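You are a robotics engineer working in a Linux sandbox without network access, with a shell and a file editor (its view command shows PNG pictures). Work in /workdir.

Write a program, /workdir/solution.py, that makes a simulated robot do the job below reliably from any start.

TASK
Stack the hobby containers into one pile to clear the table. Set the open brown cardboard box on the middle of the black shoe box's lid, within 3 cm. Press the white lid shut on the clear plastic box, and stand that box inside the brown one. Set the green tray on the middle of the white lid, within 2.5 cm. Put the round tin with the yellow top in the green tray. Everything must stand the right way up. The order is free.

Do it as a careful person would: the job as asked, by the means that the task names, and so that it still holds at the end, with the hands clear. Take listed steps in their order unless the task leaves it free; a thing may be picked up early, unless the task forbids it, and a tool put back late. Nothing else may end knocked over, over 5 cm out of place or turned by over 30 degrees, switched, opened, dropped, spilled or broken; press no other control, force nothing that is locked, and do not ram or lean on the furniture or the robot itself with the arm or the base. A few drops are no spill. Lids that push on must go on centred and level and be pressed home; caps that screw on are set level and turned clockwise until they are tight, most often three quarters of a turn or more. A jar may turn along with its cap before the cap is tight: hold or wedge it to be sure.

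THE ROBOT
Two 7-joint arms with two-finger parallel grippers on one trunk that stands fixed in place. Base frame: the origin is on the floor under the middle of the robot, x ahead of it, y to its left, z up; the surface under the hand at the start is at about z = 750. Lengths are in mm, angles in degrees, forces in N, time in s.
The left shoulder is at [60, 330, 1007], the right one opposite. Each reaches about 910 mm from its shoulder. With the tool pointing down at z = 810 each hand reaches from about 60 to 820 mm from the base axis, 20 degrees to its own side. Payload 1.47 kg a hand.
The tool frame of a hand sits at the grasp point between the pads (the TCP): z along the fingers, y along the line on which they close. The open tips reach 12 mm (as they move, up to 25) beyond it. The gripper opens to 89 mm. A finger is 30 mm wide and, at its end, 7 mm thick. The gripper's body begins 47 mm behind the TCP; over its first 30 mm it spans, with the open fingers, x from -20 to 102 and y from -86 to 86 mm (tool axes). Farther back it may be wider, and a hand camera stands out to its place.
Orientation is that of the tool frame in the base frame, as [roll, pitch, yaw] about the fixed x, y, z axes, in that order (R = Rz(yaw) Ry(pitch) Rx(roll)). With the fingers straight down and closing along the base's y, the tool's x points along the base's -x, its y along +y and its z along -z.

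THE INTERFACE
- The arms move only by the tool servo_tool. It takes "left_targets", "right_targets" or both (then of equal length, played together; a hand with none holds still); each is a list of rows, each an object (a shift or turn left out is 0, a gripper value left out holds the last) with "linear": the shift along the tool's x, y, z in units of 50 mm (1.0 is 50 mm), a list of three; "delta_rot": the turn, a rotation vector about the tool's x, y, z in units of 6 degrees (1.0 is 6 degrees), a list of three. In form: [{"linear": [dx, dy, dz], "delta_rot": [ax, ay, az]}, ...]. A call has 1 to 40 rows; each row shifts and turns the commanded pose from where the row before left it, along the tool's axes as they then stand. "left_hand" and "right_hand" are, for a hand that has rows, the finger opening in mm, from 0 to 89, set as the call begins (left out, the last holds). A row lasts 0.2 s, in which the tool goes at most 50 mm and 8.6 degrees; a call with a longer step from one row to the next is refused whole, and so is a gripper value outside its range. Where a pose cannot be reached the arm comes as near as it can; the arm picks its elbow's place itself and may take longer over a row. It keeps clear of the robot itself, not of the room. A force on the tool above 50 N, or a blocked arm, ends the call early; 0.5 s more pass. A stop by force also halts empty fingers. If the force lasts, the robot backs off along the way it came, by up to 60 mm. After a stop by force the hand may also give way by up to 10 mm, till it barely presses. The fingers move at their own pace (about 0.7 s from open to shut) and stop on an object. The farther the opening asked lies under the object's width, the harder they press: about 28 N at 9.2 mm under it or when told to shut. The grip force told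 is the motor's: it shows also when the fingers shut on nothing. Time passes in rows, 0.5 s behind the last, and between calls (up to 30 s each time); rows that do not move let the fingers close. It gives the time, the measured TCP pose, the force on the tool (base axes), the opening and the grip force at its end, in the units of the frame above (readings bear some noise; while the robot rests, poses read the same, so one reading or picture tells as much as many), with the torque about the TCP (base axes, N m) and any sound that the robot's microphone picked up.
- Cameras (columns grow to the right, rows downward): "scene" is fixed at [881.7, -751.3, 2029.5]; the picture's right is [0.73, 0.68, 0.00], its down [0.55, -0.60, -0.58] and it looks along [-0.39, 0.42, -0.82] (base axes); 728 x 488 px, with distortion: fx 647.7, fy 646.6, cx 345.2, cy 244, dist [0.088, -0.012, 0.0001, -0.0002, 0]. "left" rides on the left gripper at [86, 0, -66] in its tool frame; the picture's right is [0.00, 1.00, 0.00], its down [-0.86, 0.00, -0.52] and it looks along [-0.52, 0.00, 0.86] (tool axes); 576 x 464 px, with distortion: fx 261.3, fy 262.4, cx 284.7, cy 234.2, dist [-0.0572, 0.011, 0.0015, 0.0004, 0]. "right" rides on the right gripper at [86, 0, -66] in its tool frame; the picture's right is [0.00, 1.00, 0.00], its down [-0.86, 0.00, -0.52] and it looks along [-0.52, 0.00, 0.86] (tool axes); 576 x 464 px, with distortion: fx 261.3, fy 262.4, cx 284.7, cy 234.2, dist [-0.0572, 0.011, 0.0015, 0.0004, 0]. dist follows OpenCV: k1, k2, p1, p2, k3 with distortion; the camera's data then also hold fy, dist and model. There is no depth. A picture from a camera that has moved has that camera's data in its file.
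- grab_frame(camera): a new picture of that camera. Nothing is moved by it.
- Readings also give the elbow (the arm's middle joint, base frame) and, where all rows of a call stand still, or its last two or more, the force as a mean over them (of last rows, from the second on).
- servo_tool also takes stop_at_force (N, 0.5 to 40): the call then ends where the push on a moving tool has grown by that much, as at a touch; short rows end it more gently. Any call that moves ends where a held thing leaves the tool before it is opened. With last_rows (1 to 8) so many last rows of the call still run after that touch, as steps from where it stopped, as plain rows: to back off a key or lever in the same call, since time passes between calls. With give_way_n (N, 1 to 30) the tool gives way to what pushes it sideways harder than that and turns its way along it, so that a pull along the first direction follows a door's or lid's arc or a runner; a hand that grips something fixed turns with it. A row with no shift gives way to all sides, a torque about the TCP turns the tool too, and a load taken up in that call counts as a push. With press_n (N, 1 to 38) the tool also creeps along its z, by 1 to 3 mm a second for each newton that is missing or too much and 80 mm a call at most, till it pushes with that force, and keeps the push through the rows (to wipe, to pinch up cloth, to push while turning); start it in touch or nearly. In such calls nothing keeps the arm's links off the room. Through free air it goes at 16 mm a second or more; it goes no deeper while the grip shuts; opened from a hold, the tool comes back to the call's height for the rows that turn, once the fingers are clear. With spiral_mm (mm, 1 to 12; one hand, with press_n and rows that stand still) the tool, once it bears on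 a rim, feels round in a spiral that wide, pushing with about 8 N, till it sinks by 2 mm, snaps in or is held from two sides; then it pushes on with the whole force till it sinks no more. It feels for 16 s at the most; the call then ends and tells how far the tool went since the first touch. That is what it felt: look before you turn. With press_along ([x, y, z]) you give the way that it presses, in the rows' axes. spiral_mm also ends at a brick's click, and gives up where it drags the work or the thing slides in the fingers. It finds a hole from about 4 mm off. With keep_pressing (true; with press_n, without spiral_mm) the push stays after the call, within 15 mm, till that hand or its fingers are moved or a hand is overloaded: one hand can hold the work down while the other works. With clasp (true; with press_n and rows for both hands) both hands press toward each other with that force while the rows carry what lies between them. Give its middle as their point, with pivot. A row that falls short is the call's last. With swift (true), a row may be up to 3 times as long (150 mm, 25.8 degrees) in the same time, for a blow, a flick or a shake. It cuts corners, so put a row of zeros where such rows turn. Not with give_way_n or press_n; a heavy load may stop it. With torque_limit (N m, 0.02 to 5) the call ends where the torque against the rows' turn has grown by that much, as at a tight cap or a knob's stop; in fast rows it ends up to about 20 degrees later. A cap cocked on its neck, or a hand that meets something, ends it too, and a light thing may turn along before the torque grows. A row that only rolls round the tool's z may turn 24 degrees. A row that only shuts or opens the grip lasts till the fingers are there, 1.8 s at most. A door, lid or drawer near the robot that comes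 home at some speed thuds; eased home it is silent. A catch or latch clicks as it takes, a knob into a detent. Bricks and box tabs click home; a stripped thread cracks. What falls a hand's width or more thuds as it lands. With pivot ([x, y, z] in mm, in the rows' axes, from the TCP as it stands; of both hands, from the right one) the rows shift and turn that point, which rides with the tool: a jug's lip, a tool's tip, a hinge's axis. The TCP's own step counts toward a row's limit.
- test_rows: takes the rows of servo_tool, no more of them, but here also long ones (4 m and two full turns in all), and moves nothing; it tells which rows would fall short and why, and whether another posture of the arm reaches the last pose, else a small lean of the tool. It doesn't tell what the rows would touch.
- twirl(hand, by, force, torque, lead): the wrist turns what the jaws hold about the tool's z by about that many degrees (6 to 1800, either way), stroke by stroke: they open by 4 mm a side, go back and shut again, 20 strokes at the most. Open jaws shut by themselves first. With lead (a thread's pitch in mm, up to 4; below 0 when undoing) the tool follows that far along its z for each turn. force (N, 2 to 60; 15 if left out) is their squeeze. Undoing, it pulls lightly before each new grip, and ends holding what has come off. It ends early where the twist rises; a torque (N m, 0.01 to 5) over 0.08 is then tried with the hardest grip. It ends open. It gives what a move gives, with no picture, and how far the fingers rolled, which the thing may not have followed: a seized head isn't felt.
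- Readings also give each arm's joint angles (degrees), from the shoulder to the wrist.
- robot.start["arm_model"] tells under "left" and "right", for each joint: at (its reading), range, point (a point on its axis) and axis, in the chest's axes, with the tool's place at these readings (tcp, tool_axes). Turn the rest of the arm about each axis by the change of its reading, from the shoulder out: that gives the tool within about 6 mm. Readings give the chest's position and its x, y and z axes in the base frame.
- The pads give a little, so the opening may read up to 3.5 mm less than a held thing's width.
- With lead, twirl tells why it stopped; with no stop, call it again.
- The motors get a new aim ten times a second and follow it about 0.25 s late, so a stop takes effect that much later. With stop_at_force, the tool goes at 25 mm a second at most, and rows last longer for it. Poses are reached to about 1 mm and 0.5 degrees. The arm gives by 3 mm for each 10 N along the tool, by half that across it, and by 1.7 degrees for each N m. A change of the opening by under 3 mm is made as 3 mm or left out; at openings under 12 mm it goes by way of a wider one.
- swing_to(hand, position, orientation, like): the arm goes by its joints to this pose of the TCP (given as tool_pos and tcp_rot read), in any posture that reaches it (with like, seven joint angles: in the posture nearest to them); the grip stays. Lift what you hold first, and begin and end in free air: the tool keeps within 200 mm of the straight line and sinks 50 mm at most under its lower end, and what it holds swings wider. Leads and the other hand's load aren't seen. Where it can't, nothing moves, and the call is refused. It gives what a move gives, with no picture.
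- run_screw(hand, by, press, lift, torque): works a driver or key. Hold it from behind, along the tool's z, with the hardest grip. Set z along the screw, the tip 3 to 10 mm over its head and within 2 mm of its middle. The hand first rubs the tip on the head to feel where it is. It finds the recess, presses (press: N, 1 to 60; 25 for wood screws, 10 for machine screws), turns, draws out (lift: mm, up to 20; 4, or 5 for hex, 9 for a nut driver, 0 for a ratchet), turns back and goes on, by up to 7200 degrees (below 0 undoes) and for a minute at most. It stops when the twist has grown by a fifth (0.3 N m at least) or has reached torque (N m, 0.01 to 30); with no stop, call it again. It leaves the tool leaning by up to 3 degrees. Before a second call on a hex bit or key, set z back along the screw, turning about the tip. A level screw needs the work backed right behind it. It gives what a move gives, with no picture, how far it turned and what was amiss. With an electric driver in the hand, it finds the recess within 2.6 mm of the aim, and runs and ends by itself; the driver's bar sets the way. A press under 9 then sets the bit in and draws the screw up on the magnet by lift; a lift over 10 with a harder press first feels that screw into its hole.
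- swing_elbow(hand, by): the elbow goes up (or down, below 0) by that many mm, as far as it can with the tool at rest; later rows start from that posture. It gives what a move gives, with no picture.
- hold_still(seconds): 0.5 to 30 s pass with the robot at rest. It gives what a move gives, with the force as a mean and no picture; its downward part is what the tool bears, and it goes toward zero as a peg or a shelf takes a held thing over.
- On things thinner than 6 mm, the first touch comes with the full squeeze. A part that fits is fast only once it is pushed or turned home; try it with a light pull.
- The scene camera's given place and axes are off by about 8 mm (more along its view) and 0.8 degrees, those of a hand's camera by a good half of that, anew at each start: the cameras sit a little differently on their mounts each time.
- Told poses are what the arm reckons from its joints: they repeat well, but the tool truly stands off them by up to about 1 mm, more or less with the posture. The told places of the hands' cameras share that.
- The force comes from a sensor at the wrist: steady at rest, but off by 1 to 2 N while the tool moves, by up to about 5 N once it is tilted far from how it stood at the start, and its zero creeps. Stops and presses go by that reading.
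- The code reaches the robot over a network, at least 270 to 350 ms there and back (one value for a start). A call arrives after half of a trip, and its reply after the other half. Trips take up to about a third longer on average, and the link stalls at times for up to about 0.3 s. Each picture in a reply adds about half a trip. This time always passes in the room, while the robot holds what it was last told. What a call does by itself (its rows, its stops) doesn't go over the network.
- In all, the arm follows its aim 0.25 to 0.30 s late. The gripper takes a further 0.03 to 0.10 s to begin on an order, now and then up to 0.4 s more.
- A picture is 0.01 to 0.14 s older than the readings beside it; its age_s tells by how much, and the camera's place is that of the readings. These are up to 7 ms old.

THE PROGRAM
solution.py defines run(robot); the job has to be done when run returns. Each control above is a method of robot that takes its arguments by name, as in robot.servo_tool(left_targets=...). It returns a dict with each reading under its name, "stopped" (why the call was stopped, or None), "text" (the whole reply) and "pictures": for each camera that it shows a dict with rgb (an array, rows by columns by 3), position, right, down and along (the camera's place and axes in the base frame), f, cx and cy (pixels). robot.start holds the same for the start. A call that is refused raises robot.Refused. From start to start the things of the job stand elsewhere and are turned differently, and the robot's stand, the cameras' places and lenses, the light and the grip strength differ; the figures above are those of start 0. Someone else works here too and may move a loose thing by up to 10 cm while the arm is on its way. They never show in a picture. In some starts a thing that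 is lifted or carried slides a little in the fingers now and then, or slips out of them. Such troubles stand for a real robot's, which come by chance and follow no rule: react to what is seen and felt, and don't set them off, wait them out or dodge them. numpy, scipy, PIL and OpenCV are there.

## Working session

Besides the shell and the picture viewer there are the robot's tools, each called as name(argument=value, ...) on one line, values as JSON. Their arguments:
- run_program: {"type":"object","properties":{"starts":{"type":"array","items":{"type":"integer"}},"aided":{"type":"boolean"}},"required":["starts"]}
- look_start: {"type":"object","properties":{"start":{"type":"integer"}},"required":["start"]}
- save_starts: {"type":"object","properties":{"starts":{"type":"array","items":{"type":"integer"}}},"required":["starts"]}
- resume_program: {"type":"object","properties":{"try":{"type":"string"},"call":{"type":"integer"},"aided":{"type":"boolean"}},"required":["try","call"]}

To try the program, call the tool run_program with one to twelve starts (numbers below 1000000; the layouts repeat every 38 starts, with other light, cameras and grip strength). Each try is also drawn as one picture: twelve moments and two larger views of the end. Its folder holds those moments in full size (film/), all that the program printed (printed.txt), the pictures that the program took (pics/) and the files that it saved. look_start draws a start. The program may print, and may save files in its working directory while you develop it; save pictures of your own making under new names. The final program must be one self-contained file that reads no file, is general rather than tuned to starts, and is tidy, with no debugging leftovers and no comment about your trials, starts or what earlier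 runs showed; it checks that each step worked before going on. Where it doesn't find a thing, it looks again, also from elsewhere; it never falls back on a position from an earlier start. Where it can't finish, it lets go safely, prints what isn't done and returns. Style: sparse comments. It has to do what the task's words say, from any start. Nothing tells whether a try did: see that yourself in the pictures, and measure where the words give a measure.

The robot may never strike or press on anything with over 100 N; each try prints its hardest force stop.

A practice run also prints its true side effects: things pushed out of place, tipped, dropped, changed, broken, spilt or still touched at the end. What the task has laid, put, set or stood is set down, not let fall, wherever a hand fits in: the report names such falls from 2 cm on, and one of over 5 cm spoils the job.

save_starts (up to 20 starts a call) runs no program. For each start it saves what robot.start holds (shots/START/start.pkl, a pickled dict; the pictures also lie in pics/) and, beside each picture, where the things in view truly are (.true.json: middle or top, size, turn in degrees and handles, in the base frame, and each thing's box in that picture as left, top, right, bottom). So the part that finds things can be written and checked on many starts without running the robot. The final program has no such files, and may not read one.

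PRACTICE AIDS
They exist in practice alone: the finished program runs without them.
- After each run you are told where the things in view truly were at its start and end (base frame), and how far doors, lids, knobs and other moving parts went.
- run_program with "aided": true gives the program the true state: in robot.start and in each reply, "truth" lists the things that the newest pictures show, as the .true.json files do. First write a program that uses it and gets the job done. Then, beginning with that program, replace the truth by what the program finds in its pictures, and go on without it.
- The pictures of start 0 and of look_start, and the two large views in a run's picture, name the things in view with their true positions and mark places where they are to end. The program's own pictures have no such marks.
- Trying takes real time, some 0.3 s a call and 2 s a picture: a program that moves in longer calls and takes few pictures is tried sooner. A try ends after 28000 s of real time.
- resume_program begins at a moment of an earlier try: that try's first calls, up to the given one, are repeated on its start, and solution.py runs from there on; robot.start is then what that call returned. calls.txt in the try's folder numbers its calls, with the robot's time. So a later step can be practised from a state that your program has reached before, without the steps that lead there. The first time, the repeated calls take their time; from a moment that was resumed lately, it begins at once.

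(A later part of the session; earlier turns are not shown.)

```bash
cd /workdir && ls && ls src dev runs && wc -l src/*.py && cat src/a_base.py
```

```text
dev
pics
runs
shots
solution.py
src
start0
dev:
base.py
build.sh
e1.py
e10.py
e11.py
e12.py
e13.py
e14.py
e2.py
e3.py
e4.py
e5.py
e6.py
e7.py
e8.py
e9.py
evs.py
final.py
geo.py
m.png
m1.png
m2.png
m3.png
mont.py
motion.py
mp.py
p1.py
pk.py
t1.out
t1.py
t2.py
t3.py
tab.py
tab2.py
util.py
v0.py
v1.py
wrap.py

runs:
003_start0
004_start0
005_start0
006_start0
006_start1
006_start2
006_start3
007_start1
008_start3
009_start2
010_start2
011_start2
012_start2
013_start2
014_start2
015_start2
016_start2
017_start2
018_start2
019_start0
019_start1
019_start10
019_start3
019_start4
019_start5
019_start6
019_start7
019_start8
019_start9
020_start0

src:
a_base.py
b_vision.py
c_arm.py
d_job.py
  191 src/a_base.py
  215 src/b_vision.py
  137 src/c_arm.py
  360 src/d_job.py
  903 total
"""Stacks the hobby containers on the shoe box.

Things are found by fitting their outlines to the hand cameras' pictures, and are set down by touch.
Lengths are in mm, angles in degrees. A thing's frame sits at the middle of its underside.
"""
from dataclasses import dataclass
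from itertools import product
from typing import Callable

import cv2
import numpy as np
from scipy.spatial.transform import Rotation

TABLE = 750.0
SAFE_Z = 1030.0
STRETCH = 635.0
UP = np.array([0.0, 0.0, 1.0])
STILL = [{'linear': [0, 0, 0]}]


class Unfinished(Exception):
    """The job cannot be taken further."""


class Setback(Exception):
    """A step went wrong and may be tried again."""


# ---------------------------------------------------------------- geometry

def rot(axes, degrees):
    return Rotation.from_euler(axes, degrees, degrees=True).as_matrix()


def wrap(angle, period=360):
    return (angle + period / 2) % period - period / 2


def unit(angle):
    return np.array([np.cos(np.radians(angle)), np.sin(np.radians(angle)), 0.0])


def bearing(v):
    return np.degrees(np.arctan2(v[1], v[0]))


def down(way, tilt=0):
    """Fingers down, with the camera on the side of the heading `way` and the tips tilted to that side."""
    return rot('z', way) @ rot('y', -tilt) @ np.diag([1.0, -1.0, -1.0])


def heading(R):
    return bearing(R[:, 1]) + 90


def fingertip(opening):
    return np.interp(opening, [0, 15, 25, 40, 60, 89], [24.4, 25.1, 25.2, 24.2, 21.0, 12.2])


def ring(z, length, width, radius):
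    """Points round a level rectangle with rounded corners."""
    points = []
    for k, (sx, sy) in enumerate(((1, 1), (-1, 1), (-1, -1), (1, -1))):
        corner = np.array([sx * (length / 2 - radius), sy * (width / 2 - radius), z])
        points += [corner + radius * unit(90 * k + a) for a in np.linspace(0, 90, 7 if radius else 1)]
    return np.array(points)


class Pose:
    def __init__(self, p=(0, 0, 0), R=np.eye(3)):
        self.p, self.R = np.array(p, float), R

    def __matmul__(self, other):
        if isinstance(other, Pose):
            return Pose(self @ other.p, self.R @ other.R)
        return self.p + np.asarray(other, float) @ self.R.T

    def __add__(self, shift):
        return Pose(self.p + shift, self.R)

    def inverse(self):
        return Pose(-self.p @ self.R, self.R.T)

    def back(self, distance):
        return self + -distance * self.R[:, 2]

    def at_height(self, z):
        return self + (z - self.p[2]) * UP

    def varied(self, change):
        return Pose(self.p + change[:3], Rotation.from_rotvec(change[3:], degrees=True).as_matrix() @ self.R)

    def turned(self, angle):
        return Pose(self.p, self.R @ rot('z', angle))

    def level(self, z):
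        return Pose([*self.p[:2], z], rot('z', self.yaw))

    def apart(self, other):
        return np.linalg.norm((self.p - other.p)[:2])

    def angle_to(self, other):
        return np.degrees(Rotation.from_matrix(self.R.T @ other.R).magnitude())

    @property
    def yaw(self):
        return bearing(self.R[:, 0])

    @property
    def tilt(self):
        return np.degrees(np.arccos(min(self.R[2, 2], 1.0)))


# ---------------------------------------------------------------- the things

def share(rgb, weights):
    return rgb @ np.float32(weights) / (rgb.sum(-1) + 40)


def paleness(rgb):
    return rgb.min(-1) / 200


def greyness(rgb):
    return rgb.min(-1) / (rgb.max(-1) + 1)


def bare_table(rgb):
    return share(rgb, (1, 0, -1)) < -0.12


@dataclass(eq=False)
class Thing:
    name: str
    rings: tuple            # (z, length, width, corner radius), the widest near the top first
    height: float
    tone: Callable          # grows from the surroundings into the thing
    colour: Callable        # true for its pixels
    clear: bool = False     # then that holds on the blue table only
    flat: bool = True       # lies level when left to itself
    floor: float = 0.0      # height at which it bears the next thing
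    grasps: tuple = ()      # (tool pose in the thing's frame, cost)
    opening: float = 0.0    # of the fingers: coming, squeezing, leaving
    squeeze: float = 0.0
    release: float = 0.0
    gauge: tuple = ()       # range of the opening when it is held
    pose: Pose = None
    view: object = None

    def __post_init__(self):
        self.hull = np.vstack([ring(*r) for r in self.rings])
        self.half = np.array(self.rings[0][1:3]) / 2
        self.round = self.half[0] == self.half[1]
        self.sight = max(160, 1.7 * np.linalg.norm(self.half))


def pinch(tips, way, tilt=0, beyond=24.5):
    """Tool pose whose fingertips end at `tips`, or with their lower corner at that height."""
    return Pose(np.add(tips, 15 * np.sin(np.radians(tilt)) * UP), down(way, tilt)).back(beyond)


def make_things():
    sides, ends = (1, -1), (0, 180)
    shoe = Thing('black shoe box', ((120, 317, 199, 2), (84, 317, 199, 2), (0, 311, 191, 2)), 120,
                 lambda c: c[..., 2] / -300, lambda c: c.max(-1) < 125, floor=120)
    box = Thing('brown box', ((36, 200.8, 215.4, 0), (0, 200.8, 215.4, 0)), 36,
                lambda c: share(c, (1, 0, -1)), lambda c: share(c, (1, 0, -1)) > 0.08, floor=1.5,
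                grasps=[(pinch(rot('z', 90 * k) @ [(98, 105.5)[k % 2], 20 * s, 11.5], 90 * (k + s)), 0)
                        for k, s in product(range(4), sides)],
                opening=40, release=30, gauge=(0.8, 6))
    # The clear box's wall leans outward, and only a deep pinch along it carries the box level.
    tub = Thing('clear box', ((59.5, 162.4, 90.3, 25.5), (61, 161.4, 89.3, 25.5), (0, 140, 68, 15.5)), 61,
                paleness, lambda c: (greyness(c) > 0.35) & (share(c, (1, 0, -1)) < -0.04), clear=True, floor=60.5,
                grasps=[(Pose([0, s * 37.2, 34], rot('x', -6 * s) @ down(h)), 0) for s, h in product(sides, ends)],
                opening=34, release=30, gauge=(1.2, 7))
    lid = Thing('white lid', ((15.5, 170.2, 98.2, 30), (17, 165.2, 93.2, 27.5), (0.5, 170.2, 98.2, 30)), 17,
                paleness, lambda c: (greyness(c) > 0.78) & (c.min(-1) > 70), flat=False, floor=17,
                grasps=[(pinch([0, s * 42.5, 13.5], h), 0) for s, h in product(sides, ends)],
                opening=26, release=20, gauge=(10, 15))
    tray = Thing('green tray', ((16, 129, 89.2, 0), (0, 129, 89.2, 0)), 16,
                 lambda c: share(c, (-1, 2, -1)), lambda c: share(c, (-1, 2, -1)) > 0.1, floor=1.5,
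                 grasps=[(pinch(unit(h) * -t + [0, s * 43.5, 4.5], h, t), 6 * t)
                         for s, h, t in product(sides, ends, (0, 12, 22, 32, 40))],
                 opening=26, release=20, gauge=(0.8, 6))
    tin = Thing('round tin', ((23.7, 75.8, 75.8, 37.9),), 24,
                lambda c: share(c, (0.6, 0.6, -1.2)), lambda c: share(c, (0.5, 0.5, -1)) > 0.12,
                grasps=[(pinch(5 * UP, h, t, 17), 6 * t) for h, t in product(range(0, 360, 15), (0, 12, 22))],
                opening=89, squeeze=60, release=86, gauge=(71, 78))
    return shoe, box, tub, lid, tray, tin
```

```bash
cd /workdir && cat src/b_vision.py
```

```text
# ---------------------------------------------------------------- seeing

MOUNT_SLACK = (5, 5, 8, 0.5, 0.5, 0.5)
FLAT = (30, 30, 1e-3, 1e-3, 1e-3, 10)
LEVEL = (30, 30, 8, 1e-3, 1e-3, 10)
LOOSE = (30, 30, 8, 5, 5, 10)
HELD = (5, 5, 5, 4, 4, 3)


def sample(image, uv, how=cv2.INTER_LINEAR):
    return cv2.remap(image, uv.astype(np.float32), None, how)


class View:
    """One picture of a hand camera. `mount` is that camera's offset from its told place."""

    def __init__(self, picture, mount, tool, opening):
        self.picture, self.mount = picture, mount
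        self.rgb = cv2.GaussianBlur(picture['rgb'].astype(np.float32), (0, 0), 0.7)
        self.told = Pose(picture['position'], np.stack([picture[k] for k in ('right', 'down', 'along')], 1))
        self.tones = {}
        self.free = np.zeros(self.rgb.shape[:2], np.uint8)
        self.free[4:-30, 4:-4] = 1
        y, z = opening / 2, fingertip(opening)
        finger = ((y - 4, z + 4), (y + 12, z + 4), (y - 4, z - 60), (y + 20, z - 60))
        knuckle = ((y, z - 42), (y + 26, z - 42), (0, z - 80), (max(y + 26, 55), z - 80))
        for side, part in product((1, -1), (finger, knuckle)):
            self.hide(tool @ [(x, side * a, b) for x in (-18, 19) for a, b in part])

    def hide(self, points, margin=0):
        outline = cv2.convexHull(self.project(points).astype(np.int32))
        cv2.fillConvexPoly(self.free, outline, 0)
        if margin:
            cv2.polylines(self.free, [outline], True, 0, 2 * margin)

    def rays(self, points, mount=None):
        """Undistorted image coordinates and depths."""
        camera = self.told @ Pose().varied(self.mount if mount is None else mount)
        local = (points - camera.p) @ camera.R
        depth = np.maximum(local[..., 2], 5)
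        return np.clip(local[..., :2] / depth[..., None], -3, 3), depth

    def project(self, points, mount=None):
        x, y = np.moveaxis(self.rays(points, mount)[0], -1, 0)
        lens, r = self.picture, x * x + y * y
        k1, k2, p1, p2, k3 = lens['dist']
        gain = 1 + r * (k1 + r * (k2 + r * k3))
        return np.stack([(x * gain + 2 * p1 * x * y + p2 * (r + 2 * x * x)) * lens['f'] + lens['cx'],
                         (y * gain + 2 * p2 * x * y + p1 * (r + 2 * y * y)) * lens['fy'] + lens['cy']], -1)

    def tone(self, thing):
        if thing not in self.tones:
            self.tones[thing] = thing.tone(self.rgb).astype(np.float32)
        return self.tones[thing]

    def colours(self, points):
        """The pixels at those of the points that are in sight."""
        uv = self.project(points)[None]
        return sample(self.rgb, uv)[sample(self.free, uv, cv2.INTER_NEAREST) > 0]

    def edges(self, thing, pose, reach, mount=None):
        """Searches across the thing's expected outline, `reach` pixels each way, for its edge.

        Gives the outline's points that are in sight (in the thing's frame), where their edges are seen,
        the normals (scaled down for near points) and whether the edge is distinct.
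        """
        corners = cv2.convexHull(self.rays(pose @ thing.hull, mount)[0].astype(np.float32), returnPoints=False)
        loop = thing.hull[np.append(corners, corners[0])]
        length = np.r_[0, np.cumsum(np.linalg.norm(np.diff(loop, axis=0), axis=1))]
        stations = (np.arange(160) + 0.5) / 160 * length[-1]
        points, ahead = (np.stack([np.interp(stations + d, length, c) for c in loop.T], 1) for d in (0, 0.3))
        uv = self.project(pose @ points, mount)
        along = self.project(pose @ ahead, mount) - uv
        along /= np.linalg.norm(along, axis=1, keepdims=True) + 1e-9
        scale = np.maximum(1, 200 / self.rays(pose @ points, mount)[1])[:, None]
        across = along[:, ::-1] * [1, -1] * scale
        steps = np.arange(-reach - 3, reach + 3.1, 0.5)
        lines = uv[:, None] + steps[:, None] * across[:, None]
        seen = sample(self.free, lines[:, ::3], cv2.INTER_NEAREST).all(1)
        profile = np.mean([sample(self.tone(thing), lines + d * along[:, None]) for d in (-1.2, 0, 1.2)], 0)
        drop, steps = profile[:, :-6] - profile[:, 6:], steps[3:-3]
        row = np.arange(len(drop))
        best = np.argmax((drop * np.exp(-0.6 * (steps / reach) ** 2))[:, 2:-2], 1) + 2
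        best += (drop[row, best + 1] > drop[row, best]).astype(int) - (drop[row, best - 1] > drop[row, best])
        a, b, c = (drop[row, best + k] for k in (-1, 0, 1))
        offset = steps[best] + 0.5 * np.clip((a - c) / np.minimum(2 * (a - 2 * b + c), -1e-6), -0.5, 0.5)
        return points[seen], (uv + offset[:, None] * across)[seen], (across / scale ** 2)[seen], b[seen] > 0.04

    def misfit(self, pose, edges, mount=None):
        points, uv, normals, _ = edges
        return ((self.project(pose @ points, mount) - uv) * normals).sum(1)

    def match(self, thing, pose):
        """How well the picture bears out the pose, from 0 to 1. It must be pinned along both axes."""
        edges = self.edges(thing, pose, 4)
        points, distinct = edges[0], edges[3]
        if len(points) < 20:
            return 0.0
        hits = distinct & (abs(self.misfit(pose, edges)) < 1.5)
        beyond = abs(points[:, :2]) - thing.half
        for axis in (0, 1):
            sides = [(beyond.argmax(1) == axis) & (points[:, axis] * s > 0) for s in (1, -1)]
            if max(hits[side].sum() / (side.sum() + 2) for side in sides) < 0.45:
                return 0.0
        return hits.mean() * min(1.0, 0.7 + len(points) / 400)

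    def plausible(self, thing, pose):
        """Whether the colours fit, inside the outline and, on the table, around it."""
        grid = [(x * thing.half[0], y * thing.half[1], thing.height)
                for x, y in product(np.linspace(-0.7, 0.7, 9), repeat=2)]
        inside = self.colours(pose @ grid)
        coloured = len(inside) < 8 or thing.colour(inside).mean() > 0.6
        if pose.p[2] > TABLE + 50:
            return coloured or thing.clear
        around = self.colours(pose @ ring(thing.height, *(2 * thing.half + 40), thing.half.min()))
        return coloured and bare_table(around).sum() > 0.35 * len(around)

    def candidates(self, thing, area, count=4, cell=4.0):
        """Likely level poses in an area (middle, half sizes), by a template search in the view from above."""
        (x, y, z), (dx, dy) = area
        xs, ys = np.arange(x - dx, x + dx, cell), np.arange(y - dy, y + dy, cell)
        grid = np.dstack([*np.meshgrid(xs, ys), np.full((len(ys), len(xs)), z + thing.height)])
        uv = self.project(grid)
        free = cv2.erode(sample(self.free, uv, cv2.INTER_NEAREST), np.ones((3, 3), np.uint8))
        free &= (self.rays(grid)[1] > 20) & (np.linalg.norm(grid - self.told.p, axis=2) < 800)
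        tone = cv2.GaussianBlur(sample(self.tone(thing), uv), (0, 0), 0.8)
        gy, gx = np.gradient(tone)
        weight = free / np.maximum(np.hypot(gx, gy), 0.04)
        inflow = -np.gradient(gx * weight, axis=1) - np.gradient(gy * weight, axis=0)
        outline = ring(*thing.rings[0])[:, :2].astype(np.float32) / cell
        field = (inflow / cv2.arcLength(outline, True)
                 + 0.5 * free * thing.colour(sample(self.rgb, uv)) / cv2.contourArea(outline)).astype(np.float32)
        middle = int(np.linalg.norm(thing.half) / cell) + 2
        yaws = [0] if thing.round else range(0, 180, 5)
        scores = []
        for yaw in yaws:
            template = np.zeros((2 * middle + 1,) * 2, np.uint8)
            corners = (outline @ rot('z', yaw)[:2, :2].T + middle) * 16
            cv2.fillConvexPoly(template, corners.round().astype(np.int32), 255, cv2.LINE_AA, 4)
            scores.append(cv2.filter2D(field, -1, template / np.float32(255), borderType=cv2.BORDER_CONSTANT))
        best, turn = np.max(scores, 0), np.argmax(scores, 0)
        for _ in range(count):
            j, i = np.unravel_index(best.argmax(), best.shape)
            if best[j, i] < 0.35:
                break
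            pose = Pose([xs[i], ys[j], z], rot('z', yaws[turn[j, i]]))
            yield pose
            if not thing.round and thing.half.min() > 0.8 * thing.half.max():
                yield pose.turned(90)
            cv2.circle(best, (int(i), int(j)), 7, 0, -1)


def fit(thing, guess, views, slack, calibrate=False):
    """The pose near `guess` that fits the outlines in the views; with `calibrate`, also the camera's mount."""
    mount = views[0].mount
    spread = np.array([*slack, *(MOUNT_SLACK if calibrate else ())], float)
    x = np.zeros(len(spread))

    def unpack(x):
        return guess.varied(x[:6]), (x[6:] if calibrate else mount)

    for reach in (14, 10, 6, 4, 3):
        edges = [view.edges(thing, unpack(x)[0], reach, unpack(x)[1]) for view in views]
        distinct = np.concatenate([e[3] for e in edges])
        if distinct.sum() < 12:
            break

        def misfit(x):
            pose, offset = unpack(x)
            return np.concatenate([view.misfit(pose, e, offset) for view, e in zip(views, edges)])[distinct]

        error = misfit(x)
        slopes = np.stack([(misfit(x + d) - error) / 0.01 for d in 0.01 * np.eye(len(x))], 1)
        step = np.zeros(len(x))
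        for scale in np.geomspace(reach / 2, reach / 7, 6):
            weight = 0.45 / (1 + ((error + slopes @ step) / scale) ** 2)
            step = -np.linalg.solve(slopes.T * weight @ slopes + np.diag(spread ** -2),
                                    slopes.T @ (weight * error) + x / spread ** 2)
        x += step
    return unpack(x) if calibrate else unpack(x)[0]


def track(view, thing, guesses, slack):
    """The best pose near one of the guesses, or None."""
    score, best = 0.5, None
    for guess in guesses:
        pose = fit(thing, guess, [view], slack)
        match = view.match(thing, pose)
        if match > score + 0.03:
            score, best = match, pose
        if score > 0.85:
            break
    return best


def locate(view, thing, areas, guess=None, least=0.55):
    """The pose of a thing at rest in one of the areas, or None. It is level unless the picture says otherwise."""
    def judge(pose):
        pose = fit(thing, pose, [view], LOOSE)
        return view.plausible(thing, pose) * (view.match(thing, pose) - 0.012 * max(0, pose.tilt - 4)), pose

    score, pose = judge(guess) if guess else (0, None)
    if score < 0.85:
        others = [judge(fit(thing, start, [view], LEVEL)) for area in areas for start in view.candidates(thing, area)]
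        score, pose = max([(score, pose)] + others, key=lambda found: found[0])
    if score < least:
        return None
    z = min((middle[2] for middle, _ in areas), key=lambda z: abs(z - pose.p[2]))
    if thing.flat and abs(z - pose.p[2]) < 9:
        level = fit(thing, pose.level(z), [view], FLAT)
        if view.match(thing, level) > score - 0.12:
            return level
    return pose
```

```bash
cd /workdir && cat src/c_arm.py
```

```text
# ---------------------------------------------------------------- moving

class Arm:
    """One arm with its camera. `aim` is the commanded pose, `tool` the measured one."""

    def __init__(self, robot, side):
        self.robot, self.side = robot, side
        self.sign = 1 if side == 'left' else -1
        self.shoulder = np.add(robot.start['chest position'], robot.start['arm_model'][side]['point'][0])
        self.rest = Pose([340, self.sign * 450, 1100], down(0))
        self.mount = np.zeros(6)
        self.load = None
        self.read(robot.start)
        self.aim = self.tool

    def read(self, reply):
        self.tool = Pose(reply[self.side + '_tool_pos'], rot('xyz', reply[self.side + '_tcp_rot']))
        self.opening = reply[self.side + '_gripper_width']
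        self.told = reply.get('text') or ''

    def look(self):
        picture = self.robot.grab_frame(camera=self.side)['pictures'][self.side]
        return View(picture, self.mount, self.tool, self.opening)

    def azimuth(self, pose):
        return bearing(pose.p - self.shoulder)

    def radius(self, pose):
        return np.linalg.norm((pose.p - self.shoulder)[:2])

    def twist(self, pose):
        return wrap(heading(pose.R) - self.azimuth(pose))

    def stretch(self, pose):
        """Distance from the shoulder to the nearest place that the wrist's first joint can take."""
        wrist = pose.back(247).p - self.shoulder
        along = wrist @ pose.R[:, 2]
        return np.hypot(np.linalg.norm(wrist - along * pose.R[:, 2]) - 76, along)

    def effort(self, pose):
        twist, radius = abs(self.twist(pose)), self.radius(pose)
        return (0.3 * twist + 10 * max(0, twist - 145) + 0.2 * radius + 2 * max(0, 300 - radius)
                + 10 * max(0, self.stretch(pose + 30 * UP) - STRETCH + 5))

    def reachable(self, pose):
        """The pose, shifted toward or away from the shoulder as far as reach demands."""
        outward = unit(self.azimuth(pose))
        pose = pose + outward * max(0, 260 - self.radius(pose))
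        while self.stretch(pose) > STRETCH and self.radius(pose) > 300:
            pose = pose + -4 * outward
        return pose

    def rows(self, start, end, step):
        """A straight move whose turn goes the way round that keeps the wrist within its range."""
        a, b = (self.azimuth(pose) + self.twist(pose) for pose in (start, end))
        first = rot('z', -a) @ start.R
        lean = Rotation.from_matrix(first.T @ rot('z', -b) @ end.R).as_rotvec()
        turn = abs(b - a) + np.degrees(np.linalg.norm(lean))
        count = int(np.ceil(max(1, np.linalg.norm(end.p - start.p) / step, turn / 8.4)))
        rows, R = [], start.R
        for t in np.arange(1, count + 1) / count:
            then = rot('z', a + t * (b - a)) @ first @ Rotation.from_rotvec(t * lean).as_matrix()
            rows.append({'linear': ((end.p - start.p) @ R / count / 50).tolist(),
                         'delta_rot': (Rotation.from_matrix(R.T @ then).as_rotvec(degrees=True) / 6).tolist()})
            R = then
        return rows

    def servo(self, rows, opening=None, **options):
        """Plays the rows and gives the reason if they were stopped. Notices a lost load."""
        if opening is not None:
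            options[self.side + '_hand'] = float(opening)
        stop = ''
        for i in range(0, len(rows), 40):
            reply = self.robot.servo_tool(**{self.side + '_targets': rows[i:i + 40]}, **options)
            self.read(reply)
            stop = reply['stopped'] or ''
            if stop:
                break
        if stop or 'press_n' in options:
            self.aim = self.tool
        if self.load and ('left the tool' in stop or self.opening < self.load.gauge[0]):
            thing, self.load, self.aim = self.load, None, self.tool
            raise Setback(f'the {thing.name} slipped out')
        return stop

    def move(self, *poses, step=45, opening=None):
        rows = [row for start, end in zip((self.aim, *poses), poses) for row in self.rows(start, end, step)]
        self.aim = poses[-1]
        stop = self.servo(rows + STILL, opening)
        if stop or np.linalg.norm(self.tool.p - poses[-1].p) > 5 or self.tool.angle_to(poses[-1]) > 4:
            self.aim = self.tool
            raise Setback(f'the {self.side} arm did not get through')

    def feel(self, pose, force, step=2):
        """Goes slowly toward the pose; true if something was touched on the way."""
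        start, self.aim = self.aim, pose
        return bool(self.servo(self.rows(start, pose, step), stop_at_force=force))

    def grip(self, opening):
        self.servo(STILL * 3, opening)

    def travel(self, pose, opening=None):
        """Goes to a pose in free air, passing above everything on the table."""
        start, end = self.aim, self.reachable(pose)
        z = max(SAFE_Z, min(start.p[2], end.p[2]))
        over = [self.reachable(p.at_height(z)) for p in (start, end) if p.p[2] < z and start.apart(end) > 30]
        self.move(*over, end, opening=opening)

    def park(self):
        if self.aim is not self.rest:
            self.travel(self.rest)

    def unfold(self):
        """Swings to the resting place in a posture from which the whole table can be worked."""
        try:
            self.read(self.robot.swing_to(hand=self.side, position=self.rest.p.tolist(), orientation=[180, 0, 0],
                                          like=[0, -20, 0, 110, 0, 90, 0]))
        except self.robot.Refused:
            return False
        arrived = np.linalg.norm(self.tool.p - self.rest.p) < 5
        self.aim = self.rest if arrived else self.tool
        return arrived

    def viewpoint(self, thing, turn=0, farther=0):
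        """A pose from which the camera has the whole thing in sight."""
        top = thing.pose + thing.height * UP
        tilt = np.clip((self.radius(top) - 600) / 6, 0, 35)
        R = down(self.azimuth(top), tilt) @ rot('z', -turn)
        return Pose(top.p, R).back(thing.sight + farther)

    def lookouts(self):
        """Poses that between them show this arm's part of the table."""
        return [Pose([x, self.sign * y, z], down(self.sign * way, tilt)) for x, y, z, way, tilt in (
            (480, 480, 1200, 90, 0), (560, 250, 1180, 0, 25), (400, 450, 1180, 0, 0),
            (470, 150, 1180, -45, 0), (600, 480, 1150, 10, 25), (640, 150, 1130, -20, 30))]
```

```bash
cd /workdir && cat src/d_job.py
```

```text
# ---------------------------------------------------------------- the job

class Job:
    TRIES = 6

    def __init__(self, robot):
        self.left, self.right = self.arms = Arm(robot, 'left'), Arm(robot, 'right')
        self.things = self.shoe, self.box, self.tub, self.lid, self.tray, self.tin = make_things()
        self.pile = []
        self.album = []
        self.origin = None

    def steps(self):
        return (('get both hands and cameras ready', self.prepare),
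                ('set the brown box on the shoe box', lambda: self.stack(self.box, 15, (0, 90, 180, 270))),
                ('stand the clear box in the brown one', lambda: self.stack(self.tub, 25, (0, 180))),
                ('press the white lid shut', self.close_tub),
                ('set the green tray on the lid', lambda: self.stack(self.tray, 12, (0, 180))),
                ('put the tin in the tray', lambda: self.stack(self.tin, 28, (90, 270))))

    def retry(self, action):
        for _ in range(self.TRIES):
            try:
                return action()
            except Setback as setback:
                print(f'Trying again: {setback}.')
                reason = setback
                self.recover()
        raise Unfinished(reason)

    def use(self, arm):
        for other in self.arms:
            if other is not arm:
                other.park()
        return arm

    def nearest(self, pose):
        return min(self.arms, key=lambda arm: arm.radius(pose))

    # Finding things

    def areas(self):
        """Where a thing can lie: on the table, on the shoe box or in the brown one, and on top of the pile."""
        areas = [((600, 0, TABLE), (500, 800))]
        for base in dict.fromkeys(self.pile[1:2] + self.pile[-1:]):
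            areas.append((base.pose.p + base.floor * UP, (280, 240)))
        return areas

    def spot(self, view, thing, guess=None, least=0.55):
        areas = self.areas()
        if thing in self.pile:
            areas = [(thing.pose.p, (300, 300))]
        pose = locate(view, thing, areas, guess, least)
        if pose:
            thing.pose, thing.view = pose, view
        return pose is not None

    def inspect(self, arm, thing):
        """Looks at a thing from close by and renews its pose; false if it isn't there."""
        self.use(arm).travel(arm.viewpoint(thing))
        return self.spot(arm.look(), thing, thing.pose)

    def overviews(self, first):
        """Pictures of the table: those at hand, then new ones from either side, then all with less demand."""
        yield from ((arm, view, 0.8) for arm, view in reversed(self.album) if arm is first)
        fresh = []
        for arm in sorted(self.arms, key=lambda arm: arm is not first):
            for pose in arm.lookouts():
                self.use(arm).travel(pose)
                fresh.append((arm, arm.look()))
                self.album = self.album[-5:] + fresh[-1:]
                yield *fresh[-1], 0.8
        yield from ((arm, view, 0.55) for arm, view in fresh)

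    def find(self, thing):
        """Looks where the thing was last, then all over the table."""
        arm = self.left if thing in (self.shoe, self.box, self.tin) else self.right
        if thing.pose and self.inspect(arm if thing.pose.p[1] * arm.sign > -150 else self.nearest(thing.pose), thing):
            return
        for arm, view, least in self.overviews(arm):
            if self.spot(view, thing, least=least) and self.inspect(arm, thing):
                return
        raise Unfinished(f'the {thing.name} is not to be seen standing upright')

    def calibrate(self, arm, thing):
        """Finds how the camera sits on the hand, from pictures of one thing taken with the hand turned about."""
        self.find(thing)
        views = []
        for turn, farther in ((0, 0), (-110, 0), (0, 170), (110, 0)):
            self.use(arm).travel(arm.viewpoint(thing, turn, farther))
            view = arm.look()
            if self.spot(view, thing, thing.pose):
                views.append((view, thing.pose))
        if len(views) >= 3:
            middle = Pose(np.mean([pose.p for _, pose in views], 0), views[0][1].R).level(TABLE)
            views = [view for view, _ in views]
            for start in (middle, middle.turned(90)):
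                pose, arm.mount[:] = fit(thing, start, views, FLAT, calibrate=True)
                if min(view.match(thing, pose) for view in views) > 0.55:
                    thing.pose = pose
                    return
        arm.mount[:] = 0
        raise Setback(f'the {arm.side} camera\'s pictures of the {thing.name} do not agree')

    def prepare(self):
        waiting = [self.right, self.left]
        for _ in range(3):
            waiting = [arm for arm in waiting if not arm.unfold()]
        self.retry(lambda: self.calibrate(self.right, self.tub))
        self.retry(lambda: self.calibrate(self.left, self.box))
        self.retry(lambda: self.find(self.shoe))
        self.pile.append(self.shoe)

    # Picking up and setting down

    def crowding(self, thing, tool):
        """A cost for a hand that comes near other things, or a finger that comes down on something."""
        span = 45 + thing.opening / 2
        body = tool @ list(product((-42, 0, 50, 105), (-span, 0, span), (-47, -100)))
        cost = 0.0
        for other in self.things:
            if other.pose and other is not thing:
                local = other.pose.inverse() @ body
                gap = np.max(np.c_[abs(local[:, :2]) - other.half, local[:, 2] - other.height], 1).min()
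                cost += 20 * max(0, 25 - gap)
        lanes = product((-15, 0, 15), (1, -1), (6, 12, 18))
        feet = tool @ [(x, side * (thing.opening / 2 + y), fingertip(thing.opening)) for x, side, y in lanes]
        outside = (abs(thing.pose.inverse() @ feet)[:, :2] > thing.half + 3).any(1)
        if outside.any() and thing.pose.p[2] < TABLE + 50:
            cost += 8 * (~bare_table(thing.view.colours(feet[outside] * [1, 1, 0] + TABLE * UP))).sum()
        return cost

    def plan(self, thing, turns):
        """The easiest arm and grasp, and the turn about the vertical that the thing gets on the pile."""
        base = self.pile[-1]
        lengthwise = (self.shoe if base is self.box else base).pose.yaw
        options = []
        for grasp, cost in thing.grasps:
            tool = thing.pose @ grasp
            cost += self.crowding(thing, tool)
            for arm, turn in product(self.arms, turns):
                yaw = lengthwise + turn - heading(grasp.R)
                there = Pose(base.pose.p + base.floor * UP, rot('z', yaw)) @ grasp
                options.append((cost + arm.effort(tool) + arm.effort(there), arm, grasp, yaw - base.pose.yaw))
        return min(options, key=lambda option: option[0])[1:]

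    def confirm(self, arm, thing, within):
        """Looks again on the way in and follows small changes."""
        before = thing.pose
        if not self.spot(arm.look(), thing, before):
            raise Setback(f'the {thing.name} is no longer where it was seen')
        turn = wrap(thing.pose.yaw - before.yaw)
        thing.pose = thing.pose.turned(-turn if thing.round else -180 * round(turn / 180))
        if thing.pose.apart(before) > within or abs(wrap(thing.pose.yaw - before.yaw)) > 8:
            raise Setback(f'the {thing.name} has been moved')

    def pick(self, arm, thing, grasp):
        """Takes the thing and gives its pose in the hand."""
        self.use(arm).travel((thing.pose @ grasp).back(thing.sight), thing.opening)
        self.confirm(arm, thing, 20)
        tips = (grasp @ [0, 0, fingertip(thing.opening)])[2]
        arm.move((thing.pose @ grasp).back((thing.height + 16 - tips) / -grasp.R[2, 2]), step=30)
        self.confirm(arm, thing, 10)
        tool = thing.pose @ grasp
        if thing is self.lid:
            # Its rim stands only 3 mm above its middle, so the inner finger has to bear on that.
            arm.move(tool.back(9), step=10)
            if not arm.feel(tool.back(-7), 2):
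                raise Setback('the lid was not felt under the finger')
            arm.servo(STILL * 4, 0, press_n=3)
        else:
            arm.move(Pose(tool.back((tool.p - arm.aim.p) @ tool.R[:, 2]).p, tool.R), step=10)
            if arm.feel(tool, 3, step=4) and np.linalg.norm(arm.tool.p - tool.p) > 4:
                raise Setback(f'a finger met something beside the {thing.name}')
            arm.grip(thing.squeeze)
        held = track(arm.look(), thing, [thing.pose], HELD)
        if not thing.gauge[0] <= arm.opening <= thing.gauge[1] or not held:
            raise Setback(f'the {thing.name} is not held as it should be')
        arm.load, self.origin, thing.pose = thing, arm.aim, held
        return arm.tool.inverse() @ held

    def carry(self, arm, end):
        lifted = arm.reachable(arm.aim.at_height(max(end.p[2], arm.aim.p[2] + 55)))
        arm.move(arm.aim + 12 * UP, step=4)
        arm.move(lifted, step=25)
        arm.move(end, step=30)

    def put(self, arm, thing, held, turn, shift):
        """Carries the thing over the pile, corrects for how it lies in the hand by then, and sets it down."""
        base = self.pile[-1]

        def goal():
            seat = base.pose.level(base.pose.p[2] + base.floor).turned(turn)
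            return Pose(seat @ shift, seat.R)

        self.carry(arm, goal() @ held.inverse() + (base.height - base.floor + 45) * UP)
        view = arm.look()
        slides = [Pose(R=rot('xy', a)) @ held for a in ((0, 0), (9, 0), (-9, 0), (0, 9), (0, -9))]
        seen = track(view, thing, [arm.tool @ slide for slide in slides], HELD) or arm.tool @ held
        view.hide(seen @ np.vstack([thing.hull, thing.hull * [1, 1, 0]]), 5)
        base.pose = track(view, base, [base.pose], FLAT) or base.pose
        tool = goal() @ seen.inverse() @ arm.tool
        arm.move(tool.at_height(arm.aim.p[2]), tool + 22 * UP, step=12)
        touched = arm.feel(tool + -12 * UP, 1 if thing is self.lid else 2)
        if touched and arm.tool.p[2] > tool.p[2] + 5:
            touched = arm.feel(tool + -12 * UP, 2)
        if not touched or arm.tool.p[2] > tool.p[2] + 11:
            raise Setback(f'the {thing.name} did not come to rest on the {base.name}')
        thing.pose = goal()
        self.let_go(arm)

    def let_go(self, arm):
        thing, arm.load = arm.load, None
        arm.grip(thing.release)
        arm.move(arm.aim.back(thing.height + 20), step=15)

    def recover(self):
        """Sets a load back where it was taken, and gets the hands up and out of the way."""
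        for arm in self.arms:
            try:
                if arm.load:
                    self.carry(arm, arm.reachable(self.origin.at_height(max(arm.aim.p[2] + 55, self.origin.p[2]))))
                    arm.move(self.origin + 25 * UP, step=25)
                    arm.feel(self.origin + -10 * UP, 2)
                    self.let_go(arm)
            except Setback:
                if arm.load:
                    arm.feel(arm.aim.at_height(TABLE), 2, step=4)
                    arm.load = None
            if arm.aim is not arm.rest:
                self.withdraw(arm)

    def withdraw(self, arm):
        try:
            if arm.aim.p[2] < SAFE_Z:
                arm.grip(min(89, arm.opening + (14 if arm.opening > 60 else 0 if arm.opening > 19 else 20)))
                arm.move(arm.reachable(arm.aim.back(70)), step=15)
        except Setback:
            pass

    def place(self, thing, tolerance, turns, tilt=3):
        """Moves the thing until it is seen to sit on top of the pile."""
        base = self.pile[-1]
        self.find(thing)
        if self.sits(thing, tolerance, tilt):
            return
        if thing is self.lid and thing.pose.R[2, 0] > 0:
            thing.pose = thing.pose.turned(180)
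        arm, grasp, turn = self.plan(thing, turns)
        # The lid fits too closely to be aimed home. It is laid on overhanging the near side and the end
        # with the long tab (on which it stood raised), and is then nudged in.
        shift = [-3.5, 4 * np.sign(grasp.p[1]), 0] if thing is self.lid else [0, 0, 0]
        self.put(arm, thing, self.pick(arm, thing, grasp), turn, shift)
        self.find(thing)
        if not self.sits(thing, tolerance, tilt):
            raise Setback(f'the {thing.name} does not sit right on the {base.name}')

    def sits(self, thing, tolerance, tilt):
        base = self.pile[-1]
        return (thing.pose.apart(base.pose) < tolerance and thing.pose.tilt < tilt
                and abs(thing.pose.p[2] - base.pose.p[2] - base.floor) < 3 + tilt)

    def stack(self, thing, tolerance, turns):
        self.retry(lambda: self.place(thing, tolerance, turns, 5))
        self.pile.append(thing)

    # The lid

    def easiest(self, point, ways):
        arm, pose = min(((arm, Pose(point, down(way))) for arm, way in product(self.arms, ways)),
                        key=lambda option: option[0].effort(option[1]) - 80 * (option[0].aim is not option[0].rest))
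        return self.use(arm), pose

    def nudge(self, axis, side, rim):
        """Pushes one side of the loose lid inward with the back of a finger, till its skirt drops over the rim."""
        lid = self.lid.pose
        outward = side * unit(lid.yaw + 90 * axis)
        edge = lid.at_height(rim + fingertip(0) - 5).p + outward * self.lid.half[axis]
        arm, pose = self.easiest(edge, (bearing(outward) + 90, bearing(outward) - 90))
        start = pose + 24 * outward
        arm.travel(start + 40 * UP, 0)
        if arm.feel(start, 3, step=5):
            raise Setback('a finger met something beside the lid')
        arm.feel(pose + 1 * outward, 8)
        arm.move(start, start + 40 * UP, step=15)

    def lid_level(self, arm, pose):
        """Height of the lid's middle, by touch."""
        if not arm.feel(pose + -10 * UP, 2):
            raise Setback('the lid was not felt under the fingers')
        return arm.tool.p[2] - fingertip(0)

    def press(self, rim):
        """Presses the lid home, if it is felt to lie down on the rim; false if it still rides on its skirt."""
        arm, pose = self.easiest(self.lid.pose.at_height(rim + 4.5 + fingertip(0)).p,
                                 self.lid.pose.yaw + np.arange(0, 360, 90))
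        arm.travel(pose + 35 * UP, 0)
        arm.move(pose + 14 * UP, step=12)
        loose = self.lid_level(arm, pose)
        if loose > rim + 7:
            arm.move(pose + 35 * UP, step=15)
            return False
        for force in (15, 25, 32, 38):
            arm.servo(STILL * 8, press_n=force)
            snapped = 'snap' in arm.told
            if snapped:
                break
        else:
            arm.servo(STILL * 6, press_n=10)
            arm.feel(arm.aim + -18 * UP, 35, step=0.6)
            snapped = 'snap' in arm.told
        arm.move(pose + 10 * UP, step=6)
        shut = self.lid_level(arm, pose)
        arm.move(pose + 35 * UP, step=15)
        return snapped or shut < min(loose - 1.2, rim + 3.6)

    def seat_lid(self):
        rim = self.tub.pose.p[2] + self.tub.height
        self.place(self.lid, 30, (0, 180), 16)
        pushed = []
        for _ in range(8):
            lid = self.lid.pose
            rise = 2 * self.lid.half * lid.R[2, :2]
            if abs(rise).max() < 6 and self.press(rim):
                return
            sides = sorted(product((0, 1), (1, -1)), key=lambda s: s[1] * rise[s[0]] + 5 * pushed.count(s))
            pushed.append(sides[0])
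            self.nudge(*sides[0], rim)
            self.find(self.lid)
            self.tub.pose = Pose(self.lid.pose.level(self.tub.pose.p[2]).p, self.tub.pose.R)
        raise Setback('the lid has not gone down on the rim')

    def close_tub(self):
        self.retry(self.seat_lid)
        z = self.tub.pose.p[2] + self.tub.height - 10.5
        self.retry(lambda: self.find(self.lid))
        self.lid.pose = fit(self.lid, self.lid.pose.level(z), [self.lid.view], FLAT)
        self.tub.pose = self.lid.pose.at_height(self.tub.pose.p[2])
        self.pile.append(self.lid)

    def clear_hands(self):
        self.recover()
        for arm in self.arms:
            try:
                arm.park()
            except Setback:
                arm.unfold()


def run(robot):
    job = Job(robot)
    todo = list(job.steps())
    try:
        while todo:
            todo[0][1]()
            todo.pop(0)
        print('The pile is complete.')
    except (Unfinished, robot.Refused) as reason:
        print(f'Stopped: {reason}. Not done: ' + '; '.join(name for name, _ in todo) + '.')
    job.clear_hands()
```

```bash
cd /workdir && cat dev/wrap.py dev/build.sh
```

```text
# ======== dev wrapper
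import pickle as _pk, sys as _sys, traceback as _tb
_LOG=open('log.txt','w'); _TR={}; _N=[0]; _T=[0]
_NAMES={'black shoe box':'shoe box','brown box':'kit box','clear box':'lidded parts box','white lid':'lid','green tray':'parts tray','round tin':'tin of beeswax'}
def _log(*a): _print('%6.1f'%_T[0],*[np.round(x,1).tolist() if isinstance(x,(np.ndarray,np.floating,float)) else x for x in a],file=_LOG,flush=True)
_print=print
def _say(*a): _log('SAY',*a); _print(*a)
def _err(thing,pose):
    if pose is None: return 'NONE'
    s='%s y%.1f t%.1f'%(pose.p.round(1).tolist(),pose.yaw,pose.tilt); t=_TR.get(_NAMES[thing.name])
    if t:
        c=np.array(t['centre']); d=(pose@[0,0,t['size'][2]/2]-c)@rot('z',t['yaw'])
        s+=' ERR %s %.1f (true t%d)'%(d.round(1).tolist(),0 if thing.round else wrap(pose.yaw-t['yaw'],180),t['tilt'])
    return s
class _Robot:
    def __init__(s,r): s.r=r; s.start=r.start; s.Refused=r.Refused
    def __getattr__(s,n):
        def call(**k):
            r=getattr(s.r,n)(**k); _T[0]=r.get('time_s',_T[0])
            for t in r.get('truth',[]):
                if 'centre' in t: _TR[t['name']]=t
            if n=='servo_tool':
                a='left' if 'left_targets' in k else 'right'
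                snd=[l for l in r['text'].split('\n') if l.startswith('heard')]
                _log('   ',a[0],len(k[a+'_targets']),{q:v for q,v in k.items() if 'targets' not in q} or '',r[a+'_tool_pos'],r[a+'_tcp_rot'],'F',r.get(a+'_mean force',r[a+'_wrist_force']),'w',r[a+'_gripper_width'],(r['stopped'] or '')[11:75],snd or '')
            return r
        return call
def _hook(cls,name,f):
    old=getattr(cls,name)
    def new(*a,**k):
        r=old(*a,**k); f(r,*a,**k); return r
    setattr(cls,name,new)
def _looked(v,arm):
    v.n=_N[0]; _N[0]+=1; v.why=_sys._getframe(2).f_code.co_name
    _pk.dump(dict(pictures={arm.side:v.picture},p=arm.tool.p,R=arm.tool.R,w=arm.opening,mount=arm.mount.copy(),truth=list(_TR.values())),open('s%03d_%s.pkl'%(v.n,v.why),'wb'))
_hook(Arm,'look',_looked)
_hook(Job,'plan',lambda r,j,t,*a:_log('PLAN',t.name,r[0].side,r[1].p,'head',heading((t.pose@r[1]).R),'tilt',180-r[1].tilt))
_hook(Job,'calibrate',lambda r,j,arm,t:_log('CAL',arm.side,np.round(arm.mount,2).tolist(),_err(t,t.pose)))
_hook(Job,'lid_level',lambda r,j,*a:_log('LEVEL',r-j.tub.pose.p[2]-61))
_hook(Job,'nudge',lambda r,j,*a:_log('NUDGE',a[:2]))
_hook(Job,'let_go',lambda r,j,*a:_log('LETGO'))
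_locate,_track,_run=locate,track,run
def locate(v,t,*a,**k):
    p=_locate(v,t,*a,**k); _log('SEE',v.n,v.why,t.name,'%.2f'%(v.match(t,p) if p else 0),_err(t,p)); return p
def track(v,t,*a,**k):
    p=_track(v,t,*a,**k); _log('TRACK',v.n,v.why,t.name,'%.2f'%(v.match(t,p) if p else 0),_err(t,p)); return p
def run(robot):
    import builtins
    globals()['print']=lambda *a,**k:_print(*a,**k) if k else _say(*a)
    try: _run(_Robot(robot))
    except Exception: _log('CRASH',_tb.format_exc()); raise
#!/bin/bash
cd /workdir; cat src/a_base.py src/b_vision.py src/c_arm.py src/d_job.py > dev/final.py
if [ "$1" = final ]; then cp dev/final.py solution.py; else cat dev/final.py dev/wrap.py > solution.py; fi
python -m pyflakes dev/final.py 2>/dev/null; python -c "import ast;ast.parse(open('solution.py').read())"; wc -l dev/final.py
```

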